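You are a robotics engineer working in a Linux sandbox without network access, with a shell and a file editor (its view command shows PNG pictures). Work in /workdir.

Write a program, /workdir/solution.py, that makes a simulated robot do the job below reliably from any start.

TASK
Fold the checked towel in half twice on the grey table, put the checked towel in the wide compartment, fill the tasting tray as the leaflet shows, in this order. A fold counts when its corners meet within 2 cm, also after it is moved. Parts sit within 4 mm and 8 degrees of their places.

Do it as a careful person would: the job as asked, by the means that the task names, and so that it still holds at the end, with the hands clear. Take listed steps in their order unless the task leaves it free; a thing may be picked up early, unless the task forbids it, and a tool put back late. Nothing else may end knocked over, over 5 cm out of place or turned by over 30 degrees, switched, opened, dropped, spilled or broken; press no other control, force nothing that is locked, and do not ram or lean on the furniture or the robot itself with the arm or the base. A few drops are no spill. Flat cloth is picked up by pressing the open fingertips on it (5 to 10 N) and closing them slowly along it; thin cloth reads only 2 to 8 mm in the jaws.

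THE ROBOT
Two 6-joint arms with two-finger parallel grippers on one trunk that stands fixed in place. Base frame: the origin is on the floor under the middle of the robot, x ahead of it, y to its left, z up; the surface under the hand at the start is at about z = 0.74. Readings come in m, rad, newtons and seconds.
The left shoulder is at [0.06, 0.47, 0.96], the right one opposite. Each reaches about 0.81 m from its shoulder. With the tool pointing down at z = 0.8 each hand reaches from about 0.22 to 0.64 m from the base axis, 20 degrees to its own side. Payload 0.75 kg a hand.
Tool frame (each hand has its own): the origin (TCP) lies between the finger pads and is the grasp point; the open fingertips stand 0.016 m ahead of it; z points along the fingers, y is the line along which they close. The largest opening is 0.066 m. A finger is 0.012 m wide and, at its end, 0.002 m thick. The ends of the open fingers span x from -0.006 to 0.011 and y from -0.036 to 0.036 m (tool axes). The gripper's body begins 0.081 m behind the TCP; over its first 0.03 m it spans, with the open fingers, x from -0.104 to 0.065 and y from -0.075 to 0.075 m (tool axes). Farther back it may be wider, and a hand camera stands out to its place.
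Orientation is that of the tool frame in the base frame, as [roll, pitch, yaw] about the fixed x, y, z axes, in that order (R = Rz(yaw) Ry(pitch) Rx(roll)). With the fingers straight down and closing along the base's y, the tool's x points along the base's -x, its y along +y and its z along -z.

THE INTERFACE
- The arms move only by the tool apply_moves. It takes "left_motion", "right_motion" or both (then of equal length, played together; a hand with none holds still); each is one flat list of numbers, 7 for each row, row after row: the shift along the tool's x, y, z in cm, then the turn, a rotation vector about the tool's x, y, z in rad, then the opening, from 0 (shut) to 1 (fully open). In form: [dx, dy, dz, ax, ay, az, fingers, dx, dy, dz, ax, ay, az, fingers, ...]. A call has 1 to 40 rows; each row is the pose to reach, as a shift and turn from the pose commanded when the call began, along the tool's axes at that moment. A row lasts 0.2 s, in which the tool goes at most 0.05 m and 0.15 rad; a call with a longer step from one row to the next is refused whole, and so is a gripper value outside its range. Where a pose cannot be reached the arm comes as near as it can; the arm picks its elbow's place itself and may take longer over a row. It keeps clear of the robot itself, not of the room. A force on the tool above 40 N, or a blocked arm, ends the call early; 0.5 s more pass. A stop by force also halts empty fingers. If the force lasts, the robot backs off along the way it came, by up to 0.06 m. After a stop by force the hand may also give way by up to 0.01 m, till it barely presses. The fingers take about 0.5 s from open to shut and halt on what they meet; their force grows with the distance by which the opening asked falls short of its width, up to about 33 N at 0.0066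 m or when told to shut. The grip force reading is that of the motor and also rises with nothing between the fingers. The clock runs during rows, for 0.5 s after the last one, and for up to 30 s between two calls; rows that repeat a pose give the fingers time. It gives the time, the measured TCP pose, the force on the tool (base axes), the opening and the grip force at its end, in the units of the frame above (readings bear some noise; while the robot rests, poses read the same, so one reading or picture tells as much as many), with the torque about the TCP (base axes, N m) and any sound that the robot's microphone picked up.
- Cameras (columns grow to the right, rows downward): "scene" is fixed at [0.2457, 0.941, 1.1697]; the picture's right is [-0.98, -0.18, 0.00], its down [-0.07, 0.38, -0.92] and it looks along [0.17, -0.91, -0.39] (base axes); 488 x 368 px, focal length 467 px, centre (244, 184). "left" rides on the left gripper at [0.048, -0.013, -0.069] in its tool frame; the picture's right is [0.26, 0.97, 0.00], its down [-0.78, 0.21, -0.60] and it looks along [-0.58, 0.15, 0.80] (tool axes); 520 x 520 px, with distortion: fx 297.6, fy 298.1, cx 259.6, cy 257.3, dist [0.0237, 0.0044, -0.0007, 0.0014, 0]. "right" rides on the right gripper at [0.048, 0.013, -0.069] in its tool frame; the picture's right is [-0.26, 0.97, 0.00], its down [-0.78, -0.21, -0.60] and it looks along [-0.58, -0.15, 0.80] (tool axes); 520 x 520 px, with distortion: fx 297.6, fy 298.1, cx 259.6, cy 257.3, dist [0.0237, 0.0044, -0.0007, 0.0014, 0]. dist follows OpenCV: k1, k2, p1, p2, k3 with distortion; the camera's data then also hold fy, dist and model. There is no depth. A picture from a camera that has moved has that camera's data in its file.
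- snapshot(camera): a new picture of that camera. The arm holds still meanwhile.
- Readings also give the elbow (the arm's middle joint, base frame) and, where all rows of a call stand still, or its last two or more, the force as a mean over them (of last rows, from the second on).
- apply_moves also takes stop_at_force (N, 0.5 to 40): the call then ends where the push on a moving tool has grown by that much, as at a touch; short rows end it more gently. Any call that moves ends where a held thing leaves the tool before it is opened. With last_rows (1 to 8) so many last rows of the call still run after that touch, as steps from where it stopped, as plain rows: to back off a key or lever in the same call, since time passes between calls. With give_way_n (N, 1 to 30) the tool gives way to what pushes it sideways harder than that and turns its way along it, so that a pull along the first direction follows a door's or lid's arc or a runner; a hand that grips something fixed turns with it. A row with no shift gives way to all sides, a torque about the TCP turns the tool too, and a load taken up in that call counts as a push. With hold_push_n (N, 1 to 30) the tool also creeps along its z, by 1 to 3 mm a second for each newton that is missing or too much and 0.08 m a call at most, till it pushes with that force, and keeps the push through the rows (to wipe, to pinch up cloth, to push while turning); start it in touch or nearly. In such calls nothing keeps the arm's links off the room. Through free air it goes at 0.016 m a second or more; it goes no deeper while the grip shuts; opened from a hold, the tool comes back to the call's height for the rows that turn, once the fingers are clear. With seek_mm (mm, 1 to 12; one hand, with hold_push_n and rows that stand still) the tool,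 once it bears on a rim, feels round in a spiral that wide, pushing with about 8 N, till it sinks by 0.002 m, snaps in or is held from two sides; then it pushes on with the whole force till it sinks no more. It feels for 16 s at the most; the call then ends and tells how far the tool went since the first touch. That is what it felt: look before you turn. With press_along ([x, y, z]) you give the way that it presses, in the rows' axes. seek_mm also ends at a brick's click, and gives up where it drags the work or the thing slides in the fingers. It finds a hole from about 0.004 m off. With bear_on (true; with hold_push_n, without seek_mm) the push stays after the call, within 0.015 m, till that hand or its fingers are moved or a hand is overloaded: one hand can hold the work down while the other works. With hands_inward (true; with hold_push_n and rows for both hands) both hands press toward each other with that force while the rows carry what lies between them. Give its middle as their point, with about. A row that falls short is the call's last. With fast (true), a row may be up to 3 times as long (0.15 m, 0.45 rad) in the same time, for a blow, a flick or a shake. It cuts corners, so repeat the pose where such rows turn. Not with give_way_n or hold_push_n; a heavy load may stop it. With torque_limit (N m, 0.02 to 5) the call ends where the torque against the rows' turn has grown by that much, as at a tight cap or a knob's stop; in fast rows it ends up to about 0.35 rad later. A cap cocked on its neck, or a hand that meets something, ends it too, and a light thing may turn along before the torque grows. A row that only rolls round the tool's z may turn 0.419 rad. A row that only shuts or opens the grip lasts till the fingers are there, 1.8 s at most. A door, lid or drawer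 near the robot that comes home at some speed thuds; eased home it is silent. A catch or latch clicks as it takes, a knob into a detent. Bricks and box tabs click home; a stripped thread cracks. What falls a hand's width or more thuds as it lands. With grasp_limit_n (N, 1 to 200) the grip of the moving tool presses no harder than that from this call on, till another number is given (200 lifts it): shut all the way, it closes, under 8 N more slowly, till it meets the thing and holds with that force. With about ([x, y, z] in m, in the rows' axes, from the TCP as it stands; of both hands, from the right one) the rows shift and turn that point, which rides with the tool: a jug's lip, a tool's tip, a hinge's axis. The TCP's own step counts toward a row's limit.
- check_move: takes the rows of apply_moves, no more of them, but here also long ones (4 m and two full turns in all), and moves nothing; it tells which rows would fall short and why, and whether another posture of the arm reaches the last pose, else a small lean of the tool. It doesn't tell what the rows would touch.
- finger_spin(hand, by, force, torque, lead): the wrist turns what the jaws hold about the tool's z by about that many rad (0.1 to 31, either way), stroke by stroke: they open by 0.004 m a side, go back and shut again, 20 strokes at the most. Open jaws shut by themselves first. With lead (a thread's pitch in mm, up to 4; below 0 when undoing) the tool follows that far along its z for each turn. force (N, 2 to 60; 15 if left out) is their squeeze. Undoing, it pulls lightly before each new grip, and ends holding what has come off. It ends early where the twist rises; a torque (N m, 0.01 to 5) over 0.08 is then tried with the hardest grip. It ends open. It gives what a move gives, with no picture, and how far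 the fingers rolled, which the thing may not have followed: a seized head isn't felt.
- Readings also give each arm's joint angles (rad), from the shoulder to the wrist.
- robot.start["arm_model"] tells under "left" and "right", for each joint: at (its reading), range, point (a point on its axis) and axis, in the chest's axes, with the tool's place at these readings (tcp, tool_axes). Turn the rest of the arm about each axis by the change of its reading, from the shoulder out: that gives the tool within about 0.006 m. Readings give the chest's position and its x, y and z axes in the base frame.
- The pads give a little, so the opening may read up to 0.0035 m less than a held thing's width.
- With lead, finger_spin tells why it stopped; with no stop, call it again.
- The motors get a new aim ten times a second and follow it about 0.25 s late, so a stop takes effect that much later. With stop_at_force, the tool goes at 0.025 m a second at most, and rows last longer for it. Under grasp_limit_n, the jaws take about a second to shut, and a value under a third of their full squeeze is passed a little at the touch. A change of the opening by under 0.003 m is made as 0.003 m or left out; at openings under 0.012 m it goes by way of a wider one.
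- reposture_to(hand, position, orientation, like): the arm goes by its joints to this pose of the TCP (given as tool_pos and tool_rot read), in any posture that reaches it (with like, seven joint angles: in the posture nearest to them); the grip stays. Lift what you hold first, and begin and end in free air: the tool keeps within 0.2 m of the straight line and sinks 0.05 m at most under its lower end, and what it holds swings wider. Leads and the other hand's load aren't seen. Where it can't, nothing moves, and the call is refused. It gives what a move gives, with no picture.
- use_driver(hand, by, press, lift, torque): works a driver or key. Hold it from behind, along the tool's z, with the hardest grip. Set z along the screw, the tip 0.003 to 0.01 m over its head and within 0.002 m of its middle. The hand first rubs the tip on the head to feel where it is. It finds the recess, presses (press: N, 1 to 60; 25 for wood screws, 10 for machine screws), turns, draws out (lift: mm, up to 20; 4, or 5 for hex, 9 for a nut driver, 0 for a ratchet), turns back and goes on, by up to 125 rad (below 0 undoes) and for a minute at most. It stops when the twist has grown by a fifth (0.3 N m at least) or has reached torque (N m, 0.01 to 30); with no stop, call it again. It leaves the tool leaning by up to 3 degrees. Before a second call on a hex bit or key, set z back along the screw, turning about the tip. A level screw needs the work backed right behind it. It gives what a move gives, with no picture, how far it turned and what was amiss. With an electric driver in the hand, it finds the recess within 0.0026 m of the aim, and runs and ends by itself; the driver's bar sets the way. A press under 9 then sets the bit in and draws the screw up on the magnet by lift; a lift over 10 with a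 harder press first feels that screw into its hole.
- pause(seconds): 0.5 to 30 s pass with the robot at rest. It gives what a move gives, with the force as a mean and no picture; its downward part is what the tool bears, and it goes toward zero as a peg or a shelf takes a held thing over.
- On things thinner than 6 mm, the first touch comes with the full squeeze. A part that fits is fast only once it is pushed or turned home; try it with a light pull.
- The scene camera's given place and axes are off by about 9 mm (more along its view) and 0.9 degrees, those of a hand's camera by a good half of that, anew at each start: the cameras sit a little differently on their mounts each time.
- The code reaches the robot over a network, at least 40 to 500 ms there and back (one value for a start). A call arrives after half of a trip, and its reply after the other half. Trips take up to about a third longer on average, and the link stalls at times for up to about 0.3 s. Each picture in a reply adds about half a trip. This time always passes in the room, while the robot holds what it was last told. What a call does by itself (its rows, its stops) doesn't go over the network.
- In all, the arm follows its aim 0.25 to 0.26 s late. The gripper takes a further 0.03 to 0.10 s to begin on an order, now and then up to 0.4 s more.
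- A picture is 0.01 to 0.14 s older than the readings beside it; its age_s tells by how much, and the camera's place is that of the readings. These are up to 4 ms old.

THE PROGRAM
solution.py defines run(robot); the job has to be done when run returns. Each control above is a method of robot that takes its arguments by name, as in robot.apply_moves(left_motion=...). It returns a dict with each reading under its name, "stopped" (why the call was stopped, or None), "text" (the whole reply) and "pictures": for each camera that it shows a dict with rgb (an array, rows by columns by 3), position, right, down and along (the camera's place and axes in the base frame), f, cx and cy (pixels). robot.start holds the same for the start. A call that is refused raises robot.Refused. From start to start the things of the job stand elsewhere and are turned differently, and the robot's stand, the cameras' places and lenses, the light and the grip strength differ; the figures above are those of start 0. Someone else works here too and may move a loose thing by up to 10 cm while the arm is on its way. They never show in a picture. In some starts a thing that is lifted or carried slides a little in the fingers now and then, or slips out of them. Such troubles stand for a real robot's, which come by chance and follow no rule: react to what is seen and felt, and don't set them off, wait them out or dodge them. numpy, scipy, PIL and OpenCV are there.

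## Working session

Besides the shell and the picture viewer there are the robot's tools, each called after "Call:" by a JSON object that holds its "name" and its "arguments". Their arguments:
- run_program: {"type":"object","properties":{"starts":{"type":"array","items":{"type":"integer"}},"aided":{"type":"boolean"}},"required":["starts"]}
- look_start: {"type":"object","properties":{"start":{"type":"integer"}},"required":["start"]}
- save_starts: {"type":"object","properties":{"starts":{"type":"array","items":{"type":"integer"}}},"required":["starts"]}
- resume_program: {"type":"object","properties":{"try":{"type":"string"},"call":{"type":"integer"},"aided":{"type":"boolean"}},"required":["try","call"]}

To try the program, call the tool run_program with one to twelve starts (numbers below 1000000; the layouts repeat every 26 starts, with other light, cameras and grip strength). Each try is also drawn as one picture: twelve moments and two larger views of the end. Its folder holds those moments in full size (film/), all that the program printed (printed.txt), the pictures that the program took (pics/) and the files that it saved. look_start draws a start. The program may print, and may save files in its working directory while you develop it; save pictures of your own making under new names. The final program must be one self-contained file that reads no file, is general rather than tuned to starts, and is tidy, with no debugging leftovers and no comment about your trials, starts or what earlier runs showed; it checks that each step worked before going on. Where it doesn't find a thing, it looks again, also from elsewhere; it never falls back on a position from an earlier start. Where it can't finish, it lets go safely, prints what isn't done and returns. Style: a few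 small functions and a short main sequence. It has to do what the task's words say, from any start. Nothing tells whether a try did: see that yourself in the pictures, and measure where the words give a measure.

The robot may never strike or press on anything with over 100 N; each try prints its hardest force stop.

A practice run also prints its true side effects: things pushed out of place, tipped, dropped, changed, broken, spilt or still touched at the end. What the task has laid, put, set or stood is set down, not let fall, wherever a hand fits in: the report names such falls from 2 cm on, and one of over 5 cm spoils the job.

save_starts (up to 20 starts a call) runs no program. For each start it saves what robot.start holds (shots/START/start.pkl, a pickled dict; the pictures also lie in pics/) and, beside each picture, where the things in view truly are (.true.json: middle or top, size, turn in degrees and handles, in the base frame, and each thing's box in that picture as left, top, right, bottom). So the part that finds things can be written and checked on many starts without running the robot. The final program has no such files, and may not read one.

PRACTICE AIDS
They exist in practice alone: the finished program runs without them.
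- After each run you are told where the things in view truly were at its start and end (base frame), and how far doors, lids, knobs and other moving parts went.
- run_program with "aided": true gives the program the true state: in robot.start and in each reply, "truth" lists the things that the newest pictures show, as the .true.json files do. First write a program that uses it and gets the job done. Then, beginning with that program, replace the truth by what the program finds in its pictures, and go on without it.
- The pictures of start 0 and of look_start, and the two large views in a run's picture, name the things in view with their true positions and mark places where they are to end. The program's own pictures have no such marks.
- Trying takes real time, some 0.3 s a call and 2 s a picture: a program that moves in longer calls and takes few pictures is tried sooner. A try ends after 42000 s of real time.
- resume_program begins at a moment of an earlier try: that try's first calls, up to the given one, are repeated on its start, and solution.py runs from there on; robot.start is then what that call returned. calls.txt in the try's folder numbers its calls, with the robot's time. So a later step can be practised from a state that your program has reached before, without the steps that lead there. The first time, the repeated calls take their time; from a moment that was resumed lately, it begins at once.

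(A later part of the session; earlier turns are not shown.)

Call:
{"name": "run_program", "arguments": {"starts": [0,1,2,3,4,7,8,9,10,11,12,16], "aided": true}}

```text
start 0: the program ran to its end; ended at 130 s after 72 calls; force stops 0; side effects: none; picture: runs/014_start0/film.png
truly, at the start (base frame, m): checked towel middle [0.386, 0.019, 0.741], its own corners [[0.231, -0.188, 0.741], [0.532, -0.186, 0.741], [0.535, 0.216, 0.741], [0.233, 0.214, 0.742]], 100% lying open; grey table top [0.585, -0.05, 0.74], turned -90.0 degrees; wide compartment top [0.41, -0.396, 0.748], turned -90.0 degrees; honey pot middle [0.7, 0.238, 0.77], turned 88.0 degrees; honey dipper middle [0.509, 0.302, 0.803], turned -83.0 degrees; pot lid middle [0.434, 0.385, 0.753], turned 16.0 degrees; pale honey jar middle [0.325, 0.314, 0.765], turned 99.0 degrees; amber honey jar middle [0.415, 0.292, 0.765], turned 18.0 degrees; dark honey jar middle [0.494, 0.485, 0.765], turned 90.0 degrees; tasting tray middle [0.41, -0.355, 0.755], turned -90.0 degrees; dipper stand middle [0.509, 0.302, 0.755], turned -83.0 degrees
truly, at the end (base frame, m): checked towel middle [0.402, -0.404, 0.754], its own corners [[0.511, -0.341, 0.753], [0.51, -0.385, 0.756], [0.501, -0.336, 0.749], [0.497, -0.34, 0.751]], 26% lying open; grey table top [0.585, -0.05, 0.74], turned -90.0 degrees; wide compartment top [0.41, -0.396, 0.748], turned -90.0 degrees; honey pot middle [0.7, 0.238, 0.77], turned 88.0 degrees; honey dipper middle [0.509, 0.302, 0.803], turned -83.0 degrees; pot lid middle [0.434, 0.385, 0.753], turned 16.0 degrees; pale honey jar middle [0.325, 0.314, 0.765], turned 99.0 degrees; amber honey jar middle [0.415, 0.292, 0.765], turned 18.0 degrees;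 dark honey jar middle [0.494, 0.485, 0.765], turned 90.0 degrees; tasting tray middle [0.41, -0.355, 0.755], turned -90.0 degrees; dipper stand middle [0.509, 0.302, 0.755], turned -83.0 degrees

start 1: the program ran to its end; ended at 113 s after 55 calls; force stops 0; side effects: none; picture: runs/014_start1/film.png
truly, at the start (base frame, m): checked towel middle [0.48, 0.02, 0.741], its own corners [[0.328, -0.19, 0.741], [0.629, -0.183, 0.741], [0.625, 0.22, 0.741], [0.324, 0.213, 0.742]], 100% lying open; grey table top [0.585, -0.05, 0.74], turned -90.0 degrees; wide compartment top [0.41, -0.396, 0.748], turned -90.0 degrees; honey pot middle [0.614, 0.449, 0.77], turned -18.0 degrees; honey dipper middle [0.644, 0.265, 0.803], turned -70.0 degrees; pot lid middle [0.452, 0.298, 0.753], turned -119.0 degrees; pale honey jar middle [0.333, 0.37, 0.765], turned 72.0 degrees; amber honey jar middle [0.756, 0.31, 0.765], turned 130.0 degrees; dark honey jar middle [0.284, 0.282, 0.765], turned 132.0 degrees; tasting tray middle [0.41, -0.355, 0.755], turned -90.0 degrees; folded teal t-shirt middle [0.44, 1.047, 0.771], turned -89.0 degrees
truly, at the end (base frame, m): checked towel middle [0.39, -0.117, 0.757], its own corners [[0.43, -0.156, 0.741], [0.452, -0.03, 0.741], [0.467, -0.087, 0.741], [0.386, -0.043, 0.741]], 21% lying open; grey table top [0.585, -0.05, 0.74], turned -90.0 degrees; wide compartment top [0.41, -0.396, 0.748], turned -90.0 degrees; honey pot middle [0.614, 0.449, 0.77], turned -18.0 degrees; honey dipper middle [0.644, 0.265, 0.803], turned -70.0 degrees; pot lid middle [0.452, 0.298, 0.753], turned -119.0 degrees; pale honey jar middle [0.333, 0.37, 0.765], turned 72.0 degrees; amber honey jar middle [0.756,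 0.31, 0.765], turned 130.0 degrees; dark honey jar middle [0.284, 0.282, 0.765], turned 132.0 degrees; tasting tray middle [0.41, -0.355, 0.755], turned -90.0 degrees; tray leaflet middle [0.79, -0.156, 0.873], turned -77.0 degrees

start 2: the program ran to its end; ended at 150 s after 68 calls; force stops 0; side effects: none; picture: runs/014_start2/film.png
truly, at the start (base frame, m): checked towel middle [0.42, 0.031, 0.741], its own corners [[0.262, -0.174, 0.741], [0.563, -0.177, 0.741], [0.572, 0.226, 0.741], [0.27, 0.229, 0.742]], 100% lying open; grey table top [0.585, -0.05, 0.74], turned -90.0 degrees; wide compartment top [0.41, -0.396, 0.748], turned -90.0 degrees; honey pot middle [0.365, 0.304, 0.77], turned -171.0 degrees; honey dipper middle [0.666, 0.231, 0.803], turned -117.0 degrees; pot lid middle [0.309, 0.447, 0.753], turned 61.0 degrees; pale honey jar middle [0.483, 0.307, 0.765], turned 149.0 degrees; amber honey jar middle [0.667, 0.34, 0.765], turned 56.0 degrees; dark honey jar middle [0.457, 0.492, 0.765], turned 52.0 degrees; tasting tray middle [0.41, -0.355, 0.755], turned -90.0 degrees; folded teal t-shirt middle [0.44, 1.047, 0.771], turned -89.0 degrees; folded teal t-shirt middle [0.432, 1.05, 0.75], turned -91.0 degrees
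truly, at the end (base frame, m): checked towel middle [0.377, -0.134, 0.754], its own corners [[0.515, -0.176, 0.741], [0.459, -0.06, 0.744], [0.459, -0.072, 0.741], [0.472, -0.163, 0.741]], 25% lying open; grey table top [0.585, -0.05, 0.74], turned -90.0 degrees; wide compartment top [0.41, -0.396, 0.748], turned -90.0 degrees; honey pot middle [0.365, 0.304, 0.77], turned -171.0 degrees; honey dipper middle [0.666, 0.231, 0.803], turned -117.0 degrees; pot lid middle [0.309, 0.447, 0.753], turned 61.0 degrees; pale honey jar middle [0.483, 0.307, 0.765], turned 149.0 degrees; amber honey jar middle [0.667, 0.34, 0.765], turned 56.0 degrees; dark honey jar middle [0.457, 0.492, 0.765], turned 52.0 degrees; tasting tray middle [0.41, -0.355, 0.755], turned -90.0 degrees; tray leaflet middle [0.809, -0.189, 0.873], turned -93.0 degrees

start 3: the program ran to its end; ended at 147 s after 73 calls; force stops 0; side effects: none; picture: runs/014_start3/film.png
truly, at the start (base frame, m): checked towel middle [0.488, 0.018, 0.741], its own corners [[0.335, -0.191, 0.741], [0.637, -0.185, 0.741], [0.634, 0.217, 0.741], [0.333, 0.212, 0.742]], 100% lying open; grey table top [0.635, -0.05, 0.74], turned -90.0 degrees; wide compartment top [0.46, -0.396, 0.748], turned -90.0 degrees; honey pot middle [0.486, 0.451, 0.77], turned 77.0 degrees; honey dipper middle [0.536, 0.269, 0.803], turned -107.0 degrees; pot lid middle [0.63, 0.417, 0.753], turned 37.0 degrees; pale honey jar middle [0.763, 0.255, 0.765], turned -23.0 degrees; amber honey jar middle [0.444, 0.35, 0.765], turned -157.0 degrees; dark honey jar middle [0.79, 0.327, 0.765], turned 4.0 degrees; dipper stand middle [0.536, 0.269, 0.755], turned -107.0 degrees; tasting tray middle [0.46, -0.355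, 0.755], turned -90.0 degrees
truly, at the end (base frame, m): checked towel middle [0.448, -0.392, 0.754], its own corners [[0.559, -0.329, 0.751], [0.556, -0.369, 0.757], [0.546, -0.317, 0.749], [0.549, -0.341, 0.751]], 28% lying open; grey table top [0.635, -0.05, 0.74], turned -90.0 degrees; wide compartment top [0.46, -0.396, 0.748], turned -90.0 degrees; honey pot middle [0.486, 0.451, 0.77], turned 77.0 degrees; honey dipper middle [0.536, 0.269, 0.803], turned -107.0 degrees; pot lid middle [0.63, 0.417, 0.753], turned 37.0 degrees; pale honey jar middle [0.763, 0.255, 0.765], turned -23.0 degrees; amber honey jar middle [0.444, 0.35, 0.765], turned -157.0 degrees; dark honey jar middle [0.79, 0.327, 0.765], turned 4.0 degrees; tasting tray middle [0.46, -0.355, 0.755], turned -90.0 degrees; dipper stand middle [0.536, 0.269, 0.755], turned -107.0 degrees

start 4: the program ran to its end; ended at 104 s after 53 calls; force stops 0; side effects: none; picture: runs/014_start4/film.png
truly, at the start (base frame, m): checked towel middle [0.462, 0.022, 0.741], its own corners [[0.3, -0.18, 0.741], [0.601, -0.188, 0.741], [0.617, 0.215, 0.741], [0.316, 0.223, 0.742]], 100% lying open; grey table top [0.585, -0.05, 0.74], turned -90.0 degrees; wide compartment top [0.41, -0.396, 0.748], turned -90.0 degrees; honey pot middle [0.474, 0.424, 0.77], turned -62.0 degrees; honey dipper middle [0.674, 0.144, 0.803], turned -103.0 degrees; pot lid middle [0.487, 0.31, 0.753], turned 34.0 degrees; pale honey jar middle [0.394, 0.392, 0.765], turned -95.0 degrees; amber honey jar middle [0.397, 0.304, 0.765], turned -113.0 degrees; dark honey jar middle [0.296, 0.408, 0.765], turned -2.0 degrees; dipper stand middle [0.674, 0.144, 0.755], turned -103.0 degrees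; tasting tray middle [0.41, -0.355, 0.755], turned -90.0 degrees
truly, at the end (base frame, m): checked towel middle [0.368, -0.14, 0.754], its own corners [[0.495, -0.163, 0.741], [0.474, -0.099, 0.745], [0.453, -0.093, 0.741], [0.481, -0.131, 0.744]], 26% lying open; grey table top [0.585, -0.05, 0.74], turned -90.0 degrees; wide compartment top [0.41, -0.396, 0.748], turned -90.0 degrees; honey pot middle [0.474, 0.424, 0.77], turned -62.0 degrees; honey dipper middle [0.674, 0.144, 0.803], turned -103.0 degrees; pot lid middle [0.487, 0.31, 0.753], turned 34.0 degrees; pale honey jar middle [0.394, 0.392, 0.765], turned -95.0 degrees; amber honey jar middle [0.397, 0.304, 0.765], turned -113.0 degrees; dark honey jar middle [0.296, 0.408, 0.765], turned -2.0 degrees; tasting tray middle [0.41, -0.355, 0.755], turned -90.0 degrees; tray leaflet middle [0.728, -0.188, 0.873], turned -89.0 degrees

start 7: the program ran to its end; ended at 102 s after 57 calls; force stops 0; side effects: none; picture: runs/014_start7/film.png
truly, at the start (base frame, m): checked towel middle [0.385, 0.02, 0.741], its own corners [[0.222, -0.181, 0.741], [0.523, -0.191, 0.741], [0.541, 0.211, 0.741], [0.24, 0.221, 0.742]], 100% lying open; grey table top [0.585, -0.05, 0.74], turned -90.0 degrees; wide compartment top [0.41, -0.396, 0.748], turned -90.0 degrees; honey pot middle [0.682, 0.295, 0.77], turned -131.0 degrees; honey dipper middle [0.577, 0.281, 0.803], turned -73.0 degrees; pot lid middle [0.525, 0.463, 0.753], turned 140.0 degrees; pale honey jar middle [0.265, 0.456, 0.765], turned -29.0 degrees; amber honey jar middle [0.281, 0.349, 0.765], turned -156.0 degrees; dark honey jar middle [0.52, 0.371, 0.765], turned 172.0 degrees; tasting tray middle [0.41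, -0.355, 0.755], turned -90.0 degrees; tray leaflet middle [0.746, -0.07, 0.873], turned -106.0 degrees; folded teal t-shirt middle [0.44, 1.047, 0.771], turned -89.0 degrees; folded teal t-shirt middle [0.432, 1.05, 0.75], turned -91.0 degrees
truly, at the end (base frame, m): checked towel middle [0.378, -0.13, 0.749], its own corners [[0.508, -0.159, 0.742], [0.485, -0.072, 0.742], [0.464, -0.051, 0.741], [0.493, -0.12, 0.744]], 30% lying open; grey table top [0.585, -0.05, 0.74], turned -90.0 degrees; wide compartment top [0.41, -0.396, 0.748], turned -90.0 degrees; honey pot middle [0.682, 0.295, 0.77], turned -131.0 degrees; honey dipper middle [0.577, 0.281, 0.803], turned -73.0 degrees; pot lid middle [0.525, 0.463, 0.753], turned 140.0 degrees; pale honey jar middle [0.265, 0.456, 0.765], turned -29.0 degrees; amber honey jar middle [0.281, 0.349, 0.765], turned -156.0 degrees; dark honey jar middle [0.52, 0.371, 0.765], turned 172.0 degrees; tasting tray middle [0.41, -0.355, 0.755], turned -90.0 degrees; tray leaflet middle [0.746, -0.07, 0.873], turned -106.0 degrees; dipper stand middle [0.577, 0.281, 0.755], turned -73.0 degrees

start 8: the program ran to its end; ended at 126 s after 67 calls; force stops 0; side effects: none; picture: runs/014_start8/film.png
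truly, at the start (base frame, m): checked towel middle [0.38, 0.028, 0.741], its own corners [[0.225, -0.179, 0.741], [0.526, -0.177, 0.741], [0.529, 0.225, 0.741], [0.227, 0.223, 0.742]], 100% lying open; grey table top [0.585, -0.05, 0.74], turned -90.0 degrees; wide compartment top [0.41, -0.396, 0.748], turned -90.0 degrees; honey pot middle [0.63, 0.374, 0.77], turned 82.0 degrees; honey dipper middle [0.668, 0.259, 0.803], turned -72.0 degrees; pot lid middle [0.385, 0.382, 0.753], turned -141.0 degrees; pale honey jar middle [0.503, 0.323, 0.765], turned 35.0 degrees; amber honey jar middle [0.291, 0.337, 0.765], turned -97.0 degrees; dark honey jar middle [0.299, 0.424, 0.765], turned 160.0 degrees; tasting tray middle [0.41, -0.355, 0.755], turned -90.0 degrees; folded teal t-shirt middle [0.44, 1.047, 0.771], turned -89.0 degrees; folded teal t-shirt middle [0.432, 1.05, 0.75], turned -91.0 degrees
truly, at the end (base frame, m): checked towel middle [0.352, -0.131, 0.747], its own corners [[0.477, -0.091, 0.741], [0.461, -0.096, 0.745], [0.437, -0.053, 0.741], [0.465, -0.112, 0.741]], 28% lying open; grey table top [0.585, -0.05, 0.74], turned -90.0 degrees; wide compartment top [0.41, -0.396, 0.748], turned -90.0 degrees; honey pot middle [0.63, 0.374, 0.77], turned 82.0 degrees; honey dipper middle [0.668, 0.259, 0.803], turned -72.0 degrees; pot lid middle [0.385, 0.382, 0.753], turned -141.0 degrees; pale honey jar middle [0.503, 0.323, 0.765], turned 35.0 degrees; amber honey jar middle [0.291, 0.337, 0.765], turned -97.0 degrees; dark honey jar middle [0.299, 0.424, 0.765], turned 160.0 degrees; tasting tray middle [0.41, -0.355, 0.755], turned -90.0 degrees; tray leaflet middle [0.809, -0.109, 0.873], turned -81.0 degrees

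start 9: the program ran to its end; ended at 188 s after 87 calls; force stops 1, the hardest at 46 N; side effects: none; picture: runs/014_start9/film.png
truly, at the start (base frame, m): checked towel middle [0.492, 0.026, 0.741], its own corners [[0.342, -0.185, 0.741], [0.644, -0.175, 0.741], [0.635, 0.227, 0.741], [0.334, 0.217, 0.742]], 100% lying open; grey table top [0.635, -0.05, 0.74], turned -90.0 degrees; wide compartment top [0.46, -0.396, 0.748], turned -90.0 degrees; honey pot middle [0.457, 0.305, 0.77], turned 117.0 degrees; honey dipper middle [0.745, 0.237, 0.803], turned -91.0 degrees; pot lid middle [0.557, 0.351, 0.753], turned 171.0 degrees; pale honey jar middle [0.63, 0.435, 0.765], turned 59.0 degrees; amber honey jar middle [0.382, 0.456, 0.765], turned -79.0 degrees; dark honey jar middle [0.334, 0.383, 0.765], turned -154.0 degrees; tasting tray middle [0.46, -0.355, 0.755], turned -90.0 degrees; dipper stand middle [0.745, 0.237, 0.755], turned -91.0 degrees
truly, at the end (base frame, m): checked towel middle [0.448, -0.402, 0.755], its own corners [[0.564, -0.389, 0.755], [0.553, -0.364, 0.758], [0.543, -0.334, 0.749], [0.554, -0.36, 0.754]], 27% lying open; grey table top [0.635, -0.05, 0.74], turned -90.0 degrees; wide compartment top [0.46, -0.396, 0.748], turned -90.0 degrees; honey pot middle [0.457, 0.305, 0.77], turned 117.0 degrees; honey dipper middle [0.745, 0.237, 0.803], turned -91.0 degrees; pot lid middle [0.557, 0.351, 0.753], turned 171.0 degrees; pale honey jar middle [0.63, 0.435, 0.765], turned 59.0 degrees; amber honey jar middle [0.382, 0.456, 0.765], turned -79.0 degrees; dark honey jar middle [0.334, 0.383, 0.765], turned -154.0 degrees; tasting tray middle [0.46, -0.355, 0.755], turned -90.0 degrees; tray leaflet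 middle [0.782, -0.237, 0.873], turned -83.0 degrees

start 10: the program ran to its end; ended at 116 s after 66 calls; force stops 0; side effects: none; picture: runs/014_start10/film.png
truly, at the start (base frame, m): checked towel middle [0.452, 0.021, 0.741], its own corners [[0.284, -0.176, 0.741], [0.585, -0.193, 0.741], [0.613, 0.209, 0.741], [0.312, 0.226, 0.742]], 100% lying open; grey table top [0.585, -0.05, 0.74], turned -90.0 degrees; wide compartment top [0.41, -0.396, 0.748], turned -90.0 degrees; honey pot middle [0.518, 0.412, 0.77], turned 23.0 degrees; honey dipper middle [0.709, 0.218, 0.803], turned -79.0 degrees; pot lid middle [0.411, 0.337, 0.753], turned -27.0 degrees; pale honey jar middle [0.432, 0.421, 0.765], turned -64.0 degrees; amber honey jar middle [0.3, 0.295, 0.765], turned 69.0 degrees; dark honey jar middle [0.354, 0.461, 0.765], turned -122.0 degrees; tasting tray middle [0.41, -0.355, 0.755], turned -90.0 degrees
truly, at the end (base frame, m): checked towel middle [0.337, -0.12, 0.749], its own corners [[0.455, -0.047, 0.741], [0.437, -0.037, 0.743], [0.356, -0.082, 0.741], [0.418, -0.063, 0.741]], 28% lying open; grey table top [0.585, -0.05, 0.74], turned -90.0 degrees; wide compartment top [0.41, -0.396, 0.748], turned -90.0 degrees; honey pot middle [0.518, 0.412, 0.77], turned 23.0 degrees; honey dipper middle [0.709, 0.218, 0.803], turned -79.0 degrees; pot lid middle [0.411, 0.337, 0.753], turned -27.0 degrees; pale honey jar middle [0.432, 0.421, 0.765], turned -64.0 degrees; amber honey jar middle [0.3, 0.295, 0.765], turned 69.0 degrees; dark honey jar middle [0.354, 0.461, 0.765], turned -122.0 degrees; tasting tray middle [0.41, -0.355, 0.755], turned -90.0 degrees; tray leaflet middle [0.76, -0.054, 0.873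], turned -89.0 degrees

start 11: the program ran to its end; ended at 149 s after 83 calls; force stops 0; side effects: none; picture: runs/014_start11/film.png
truly, at the start (base frame, m): checked towel middle [0.427, 0.018, 0.741], its own corners [[0.266, -0.185, 0.741], [0.568, -0.191, 0.741], [0.581, 0.211, 0.741], [0.28, 0.217, 0.742]], 100% lying open; grey table top [0.585, -0.05, 0.74], turned -90.0 degrees; wide compartment top [0.41, -0.396, 0.748], turned -90.0 degrees; honey pot middle [0.707, 0.265, 0.77], turned 35.0 degrees; honey dipper middle [0.589, 0.307, 0.803], turned -94.0 degrees; pot lid middle [0.451, 0.29, 0.753], turned -8.0 degrees; pale honey jar middle [0.381, 0.463, 0.765], turned -114.0 degrees; amber honey jar middle [0.36, 0.35, 0.765], turned 134.0 degrees; dark honey jar middle [0.257, 0.417, 0.765], turned 152.0 degrees; dipper stand middle [0.589, 0.307, 0.755], turned -94.0 degrees; tasting tray middle [0.41, -0.355, 0.755], turned -90.0 degrees; tray leaflet middle [0.73, -0.164, 0.873], turned -95.0 degrees
truly, at the end (base frame, m): checked towel middle [0.396, -0.398, 0.753], its own corners [[0.505, -0.321, 0.749], [0.481, -0.304, 0.749], [0.483, -0.335, 0.749], [0.495, -0.348, 0.749]], 29% lying open; grey table top [0.585, -0.05, 0.74], turned -90.0 degrees; wide compartment top [0.41, -0.396, 0.748], turned -90.0 degrees; honey pot middle [0.707, 0.265, 0.77], turned 35.0 degrees; honey dipper middle [0.589, 0.307, 0.803], turned -94.0 degrees; pot lid middle [0.451, 0.29, 0.753], turned -8.0 degrees; pale honey jar middle [0.381, 0.463, 0.765], turned -114.0 degrees; amber honey jar middle [0.36, 0.35, 0.765], turned 134.0 degrees; dark honey jar middle [0.257, 0.417, 0.765], turned 152.0 degrees; tasting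 tray middle [0.41, -0.355, 0.755], turned -90.0 degrees; dipper stand middle [0.589, 0.307, 0.755], turned -94.0 degrees

start 12: the program ran to its end; ended at 142 s after 85 calls; force stops 0; side effects: none; picture: runs/014_start12/film.png
truly, at the start (base frame, m): checked towel middle [0.43, 0.017, 0.741], its own corners [[0.268, -0.185, 0.741], [0.569, -0.193, 0.741], [0.585, 0.209, 0.741], [0.284, 0.217, 0.742]], 100% lying open; grey table top [0.585, -0.05, 0.74], turned -90.0 degrees; wide compartment top [0.41, -0.396, 0.748], turned -90.0 degrees; honey pot middle [0.705, 0.286, 0.77], turned -153.0 degrees; honey dipper middle [0.655, 0.168, 0.803], turned -121.0 degrees; pot lid middle [0.473, 0.356, 0.753], turned 59.0 degrees; pale honey jar middle [0.351, 0.438, 0.765], turned 7.0 degrees; amber honey jar middle [0.562, 0.395, 0.765], turned -128.0 degrees; dark honey jar middle [0.337, 0.318, 0.765], turned -52.0 degrees; tasting tray middle [0.41, -0.355, 0.755], turned -90.0 degrees; dipper stand middle [0.655, 0.168, 0.755], turned -121.0 degrees
truly, at the end (base frame, m): checked towel middle [0.392, -0.397, 0.754], its own corners [[0.5, -0.33, 0.751], [0.473, -0.316, 0.754], [0.476, -0.31, 0.749], [0.487, -0.333, 0.75]], 27% lying open; grey table top [0.585, -0.05, 0.74], turned -90.0 degrees; wide compartment top [0.41, -0.396, 0.748], turned -90.0 degrees; honey dipper middle [0.655, 0.168, 0.803], turned -121.0 degrees; pot lid middle [0.473, 0.356, 0.753], turned 59.0 degrees; pale honey jar middle [0.351, 0.438, 0.765], turned 7.0 degrees; amber honey jar middle [0.562, 0.395, 0.765], turned -128.0 degrees; dark honey jar middle [0.337, 0.318, 0.765], turned -52.0 degrees; tasting tray middle [0.41, -0.355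, 0.755], turned -90.0 degrees; tray leaflet middle [0.756, -0.189, 0.873], turned -91.0 degrees

start 16: the program ran to its end; ended at 157 s after 84 calls; force stops 0; side effects: none; picture: runs/014_start16/film.png
truly, at the start (base frame, m): checked towel middle [0.42, 0.031, 0.741], its own corners [[0.262, -0.174, 0.741], [0.563, -0.177, 0.741], [0.572, 0.226, 0.741], [0.27, 0.229, 0.742]], 100% lying open; grey table top [0.585, -0.05, 0.74], turned -90.0 degrees; wide compartment top [0.41, -0.396, 0.748], turned -90.0 degrees; honey pot middle [0.335, 0.293, 0.77], turned -9.0 degrees; honey dipper middle [0.671, 0.173, 0.803], turned -52.0 degrees; pot lid middle [0.465, 0.32, 0.753], turned -61.0 degrees; pale honey jar middle [0.68, 0.457, 0.765], turned -27.0 degrees; amber honey jar middle [0.389, 0.493, 0.765], turned 122.0 degrees; dark honey jar middle [0.316, 0.402, 0.765], turned 35.0 degrees; dipper stand middle [0.671, 0.173, 0.755], turned -52.0 degrees; tasting tray middle [0.41, -0.355, 0.755], turned -90.0 degrees
truly, at the end (base frame, m): checked towel middle [0.345, -0.12, 0.746], its own corners [[0.469, -0.054, 0.741], [0.442, -0.034, 0.741], [0.432, -0.069, 0.741], [0.448, -0.091, 0.741]], 29% lying open; grey table top [0.585, -0.05, 0.74], turned -90.0 degrees; wide compartment top [0.41, -0.396, 0.748], turned -90.0 degrees; honey pot middle [0.335, 0.293, 0.77], turned -9.0 degrees; honey dipper middle [0.671, 0.173, 0.803], turned -52.0 degrees; pale honey jar middle [0.68, 0.457, 0.765], turned -27.0 degrees; amber honey jar middle [0.389, 0.493, 0.765], turned 122.0 degrees; dark honey jar middle [0.316, 0.402, 0.765], turned 35.0 degrees; tasting tray middle [0.41, -0.355, 0.755], turned -90.0 degrees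; tray leaflet middle [0.746, -0.191, 0.873], turned -79.0 degrees
```

```bash
cd /workdir; cat > dev/rep.sh <<'E'
#!/bin/bash
cd /workdir/runs; r=$1; shift
for s in "$@"; do grep -v -e '^gauge' -e 'File ' -e '\^\^' -e '^laid' ${r}_start$s/out.txt | sed 's/np.complex128//g; s/np.float64//g; s/array//g; s/, 7[45][0-9]\]/]/g; s/ top / /; s/open [0-9.]* gaps//; s/, /,/g' | cut -c1-170; echo; done
E
chmod +x dev/rep.sh; dev/rep.sh 014 0 1 2 4 7 3 8 10 9 11 12 16
```

```text
0 (None,(0.075,0.8,20),(0.04,8,0.9))
 pinch [([1,0,4],9),([1,1,2],10)] -> [(0.0023,[1,0,4],9),(0.0021,[0,3,2],6)]
fold1 55.3 0.757  [13,8,402,402,410,394] | [[416,-198],[426,-190],[418,212],[415,204]]
 pinch [([2,5,1],20)] -> [(0.0032,[5,7,1],17)]
hang 75.6 0.989  [22,12,32,39,38,31] | [[396,-55,771],[392,-54,793],[409,-20,782],[398,-25,782]]
fold2 92.1 0.775  [16,13,23,31,34,18] | [[490,-69],[477,-76],[462,-49],[468,-61]]
 pinch [([2,2,2],8)] -> [(0.003,[1,7,6],11)]
hang 108.0 1.004  [43,8,21,52,20,55] | [[402,-75,791],[400,-118,797],[385,-68,799],[390,-64,805]]
end 130.0 0.783  [44,6,14,50,11,47] | [[511,-341],[510,-385],[501,-336],[497,-340]]

1 (None,(0.075,1,20),(0.05,8,1))
 pinch [([3,-1,2],10),([1,3,1],10)] -> [(0.0031,[5,-4,2],7),(0.004,[2,4,1],9)]
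fold1 68.6 0.764  [22,20,402,398,417,383] | [[412,-199],[424,-180],[396,218],[410,203]]
 pinch [([0,5,0],22)] -> [(0.0022,[5,7,-1],18)]
hang 95.9 0.983  [159,104,161,59,107,131] | [[291,-101],[421,-31,802],[378,-42,763],[341,53]]
fold2 111.9 0.782  [127,92,121,58,78,67] | [[430,-156],[452,-30],[467,-87],[386,-43]]

2 (None,(0.06,0.8,14),(0.032,12,0.8))
 stop stopped in row 13 (right hand): the held thing lef [0.0038,0.003]
 pinch [([3,-3,1],8),([1,0,2],12)] -> [(0.0019,[3,-5,1],0),(0.0019,[1,3,3],0)]
  carry 0.02 None [0.0,0.0019]
RETRY ['left']
  carry 0.003 None [0.0,0.0019]
retry 56.6 0.765  [260,282,402,403,489,481] | [[283,-177],[543,-181],[566,222],[284,225]]
 stop stopped in row 10 (left hand): the held thing left [0.0147,0.0147]
 pinch [([1,0,1],11),([0,2,2],12)] -> [(0.0022,[1,-2,1],0),(0.0027,[1,3,3],0)]
fold1 91.3 0.756  [13,8,402,401,409,394] | [[388,-197],[399,-189],[416,212],[411,205]]
 pinch [([1,3,0],16)] -> [(0.0088,[3,4,0],12)]
hang 117.7 0.99  [89,64,62,51,92,96] | [[282,-70],[360,-79,784],[358,-29,774],[305,-12]]
fold2 149.0 0.797  [128,91,44,12,118,103] | [[515,-176],[459,-60],[459,-72],[472,-163]]

4 (None,(0.045,0.8,12),(0.04,8,0.9))
 stop stopped in row 13 (right hand): the held thing lef [0.0041,0.0025]
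 pinch [([1,-1,3],11),([1,1,3],11)] -> [(0.002,[1,-3,3],1),(0.002,[1,2,3],0)]
fold1 54.3 0.756  [19,9,403,403,410,396] | [[398,-201],[416,-194],[410,209],[404,202]]
 pinch [([1,2,2],13)] -> [(0.0083,[2,5,2],10)]
hang 77.3 0.987  [50,31,41,38,72,29] | [[295,-44],[331,-70,766],[362,-47,770],[335,-43]]
fold2 103.6 0.786  [67,47,35,22,81,32] | [[495,-163],[474,-99],[453,-93],[481,-131]]

7 (None,(0.045,0.9,18),(0.05,8,1))
 pinch [([1,-1,0],9),([1,2,0],8)] -> [(0.0021,[3,-1,0],5),(0.0021,[2,4,0],6)]
fold1 59.6 0.756  [13,8,403,403,410,396] | [[409,-198],[420,-191],[419,212],[414,205]]
 pinch [([2,6,0],22)] -> [(0.0096,[6,8,0],17)]
hang 84.6 0.988  [59,34,44,45,78,36] | [[287,-41],[333,-69,768],[360,-32,768],[329,-35]]
fold2 101.3 0.793  [89,74,41,29,116,48] | [[508,-159],[485,-72],[464,-51],[493,-120]]

3 (None,(0.03,0.8,10),(0.032,12,0.8))
 pinch [([1,-2,1],10),([2,2,3],10)] -> [(0.0022,[2,-3,1],7),(0.0023,[4,6,3],8)]
fold1 65.2 0.756  [13,9,401,402,409,394] | [[429,-195],[440,-188],[432,214],[428,206]]
 stop stopped in row 11 (right hand): the held thing lef [0.0113]
 pinch [([0,2,1],12)] -> [(0.0032,[0,5,2],2)]
hang 91.4 0.983  [14,10,25,33,33,25] | [[372,-43],[366,-43,767],[399,-44,774],[390,-48,772]]
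fold2 109.3 0.788  [31,18,33,69,46,51] | [[529,-98],[519,-128],[499,-62],[501,-80]]
 pinch [([1,-1,2],10)] -> [(0.0047,[-2,5,5],9)]
hang 126.7 0.998  [37,17,28,70,41,53] | [[426,-87,779],[423,-122,792],[403,-54,791],[409,-70,794]]
end 146.2 0.792  [40,24,15,53,17,29] | [[559,-329],[556,-369],[546,-317],[549,-341]]

8 ((0.02,0,0.05),(0.072,0.85,8),(0.04,8,0.9))
 pinch [([2,-1,2],10),([1,2,2],11)] -> [(0.0022,[4,-2,2],9),(0.0019,[0,3,2],8)]
fold1 54.7 0.756  [12,10,401,403,409,395] | [[405,-198],[416,-192],[415,211],[409,203]]
 pinch [([0,1,1],13)] -> [(0.0035,[2,4,1],10)]
ruck 80.6 0.774  [12,7,389,387,395,381] | [[354,-194],[363,-186],[377,201],[373,195]]
 pinch [([-2,2,0],11)] -> [(0.0032,[0,4,0],12)]
hang 101.7 1.004  [20,60,25,48,49,23] | [[360,-54,780],[353,-53,799],[394,-28,804],[338,-42,785]]
fold2 125.8 0.783  [17,65,24,49,55,16] | [[477,-91],[461,-96],[437,-53],[465,-112]]

10 ((0.02,0,0.08),(0.072,1,8),(0.05,8,1))
 pinch [([2,-2,4],10),([4,4,2],10)] -> [(0.0021,[3,-4,3],10),(0.0021,[4,7,2],7)]
fold1 51.0 0.756  [12,7,402,401,408,395] | [[401,-197],[411,-190],[411,211],[406,205]]
 pinch [([1,2,0],11)] -> [(0.0021,[3,4,0],10)]
ruck 77.3 0.79  [8,5,354,351,358,347] | [[366,-179],[371,-172],[381,179],[378,175]]
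 pinch [([1,4,0],13)] -> [(0.0033,[3,5,0],10)]
hang 99.3 1.018  [24,48,44,92,91,44] | [[391,-48,799],[397,-58,821],[370,26,849],[381,-17,829]]
fold2 115.5 0.772  [20,64,40,92,105,32] | [[455,-47],[437,-37],[356,-82],[418,-63]]

9 ((0.03,0,0.05),(0.072,0.85,12),(0.032,12,0.8))
 stop stopped in row 12 (left hand): the held thing left [0.0061,0.0068]
 pinch [([3,-2,2],10),([2,1,3],11)] -> [(0.002,[3,-4,2],0),(0.0017,[2,2,4],1)]
fold1 69.8 0.756  [19,11,401,403,411,393] | [[418,-197],[436,-189],[437,214],[432,204]]
 pinch [([0,1,1],12)] -> [(0.0078,[2,2,1],10)]
ruck 97.3 0.774  [21,7,356,353,362,347] | [[391,-175],[410,-166],[413,187],[409,181]]
 pinch [([2,3,1],15)] -> [(0.0037,[5,4,1],11)]
hang 123.0 1.011  [32,26,15,23,30,28] | [[375,-32,787],[391,-49,809],[398,-27,807],[372,-29,802]]
fold2 142.9 0.783  [28,34,23,19,46,24] | [[496,-86],[477,-65],[460,-57],[473,-89]]
 stop stopped in row 9 (right hand): the force on the to [0.0163]
 pinch [([0,0,2],10)] -> [(0.0031,[-33,3,6],3)]
hang 164.3 1.007  [31,27,26,36,53,18] | [[384,-103,774],[390,-84,798],[359,-64,800],[374,-83,788]]
end 186.2 0.789  [27,28,30,32,59,5] | [[564,-389],[553,-364],[543,-334],[554,-360]]

11 ((0.02,0.3,0),(0.072,0.85,8),(0.04,8,0.9))
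 pinch [([3,-2,2],8),([2,3,2],10)] -> [(0.0022,[4,-4,2],7),(0.0019,[2,4,2],8)]
fold1 54.0 0.756  [12,7,402,400,409,393] | [[405,-196],[414,-187],[411,213],[411,206]]
 pinch [([2,4,0],12)] -> [(0.0192,[4,3,0],10)]
ruck 70.7 0.761  [10,3,401,395,404,392] | [[382,-196],[387,-187],[397,208],[397,205]]
 pinch [([3,5,1],13)] -> [(0.0032,[4,6,0],9)]
hang 94.7 0.996  [33,12,16,28,21,30] | [[400,-27,774],[415,-44,799],[392,-28,794],[390,-35,784]]
fold2 111.5 0.778  [24,19,30,32,37,39] | [[477,-37],[456,-24],[444,-54],[461,-63]]
 pinch [([2,1,1],8)] -> [(0.0035,[-5,4,3],10)]
hang 129.7 1.008  [33,17,22,29,21,43] | [[352,-49,789],[357,-27,814],[356,-56,809],[364,-66,797]]
end 148.2 0.777  [29,17,28,31,26,46] | [[505,-321],[481,-304],[483,-335],[495,-348]]

12 ((0.02,0,0),(0.072,0.85,12),(0.05,8,1))
 pinch [([3,-1,3],12),([0,0,1],8)] -> [(0.0021,[4,-1,3],7),(0.0021,[0,2,1],9)]
fold1 54.4 0.756  [17,6,403,397,409,391] | [[405,-200],[418,-188],[410,209],[413,203]]
 pinch [([2,1,1],12)] -> [(0.0076,[4,4,1],11)]
ruck 75.0 0.789  [17,7,370,365,377,358] | [[373,-187],[385,-175],[386,190],[389,183]]
 pinch [([2,4,1],14)] -> [(0.0076,[5,6,1],12)]
hang 94.4 1.007  [32,20,13,26,29,27] | [[402,-42,792],[412,-57,819],[412,-31,818],[398,-38,804]]
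fold2 110.1 0.771  [30,34,16,16,45,23] | [[464,-46],[439,-28],[424,-24],[448,-49]]
 pinch [([-1,0,5],3)] -> [(0.0071,[-7,0,7],9)]
hang 123.9 1.006  [32,21,24,35,44,19] | [[368,-59,791],[370,-45,820],[337,-35,811],[355,-46,807]]
end 141.4 0.794  [30,25,13,8,31,22] | [[500,-330],[473,-316],[476,-310],[487,-333]]

16 ((0.02,0.15,0),(0.065,0.85,8),(0.032,12,0.8))
 stop stopped in row 13 (left hand): the held thing left [0.0039,0.0042]
 pinch [([-1,1,2],10),([1,1,3],10)] -> [(0.0021,[1,-1,2],1),(0.0021,[3,3,3],2)]
fold1 58.4 0.756  [12,7,403,403,410,396] | [[410,-196],[420,-189],[411,214],[409,207]]
 stop stopped in row 11 (right hand): the held thing lef [0.0114]
 pinch [([4,0,3],12)] -> [(0.0045,[6,3,3],0)]
ruck 79.6 0.8  [12,6,365,362,371,356] | [[380,-180],[388,-171],[392,191],[391,185]]
 pinch [([0,3,3],11)] -> [(0.0033,[2,5,3],10)]
hang 101.6 1.009  [34,22,26,27,31,34] | [[378,-32,782],[396,-28,811],[372,-16,808],[363,-36,804]]
fold2 123.5 0.773  [33,27,42,36,39,57] | [[469,-54],[442,-34],[432,-69],[448,-91]]
 pinch [([0,1,18],9)] -> [(0.0411,[-27,1,24],11)]
  carry 0.245 None [0.0]
hang 136.8 0.773  [33,27,42,36,39,57] | [[469,-54],[442,-34],[432,-69],[448,-91]]
  carry 0.245 None [0.0]
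  carry 0.225 None [0.0]
  carry 0.020999999999999998 None [0.0]
end 156.0 0.773  [33,27,42,36,39,57] | [[469,-54],[442,-34],[432,-69],[448,-91]]
```

```bash
cd /workdir; ls runs | tail -30; ls dev dev/parts
```

```text
012_start3
012_start4
012_start5
012_start6
012_start7
012_start8
013_start0
013_start1
013_start10
013_start11
013_start12
013_start16
013_start2
013_start3
013_start4
013_start7
013_start8
013_start9
014_start0
014_start1
014_start10
014_start11
014_start12
014_start16
014_start2
014_start3
014_start4
014_start7
014_start8
014_start9
dev:
ba_finger.pkl
ba_finger.py
ba_tray.pkl
ba_tray.py
build.sh
cal1.py
cal2.py
cal3.py
cal4.py
cal5.py
dry10.py
dry11.py
dry7.py
dry9.py
edge0.py
fake.py
fr.py
fr2.py
g1.py
geo.py
kin0.py
lib.py
m.png
mkid.py
mkstate.py
mont.py
parts
reach7.py
rep.sh
replay.py
show.py
sim
truth.py
vis0.py

dev/parts:
base0.py
cloth0.py
cloth1.py
cloth2.py
cloth3.py
devlog.py
exp1.py
exp10.py
exp11.py
exp2.py
exp3.py
exp4.py
exp5.py
exp6.py
exp7.py
exp8.py
exp9.py
ids.py
p1_arm.py
p1b_play.py
p2_view.py
p3_towel.py
p4_survey.py
state.py
```

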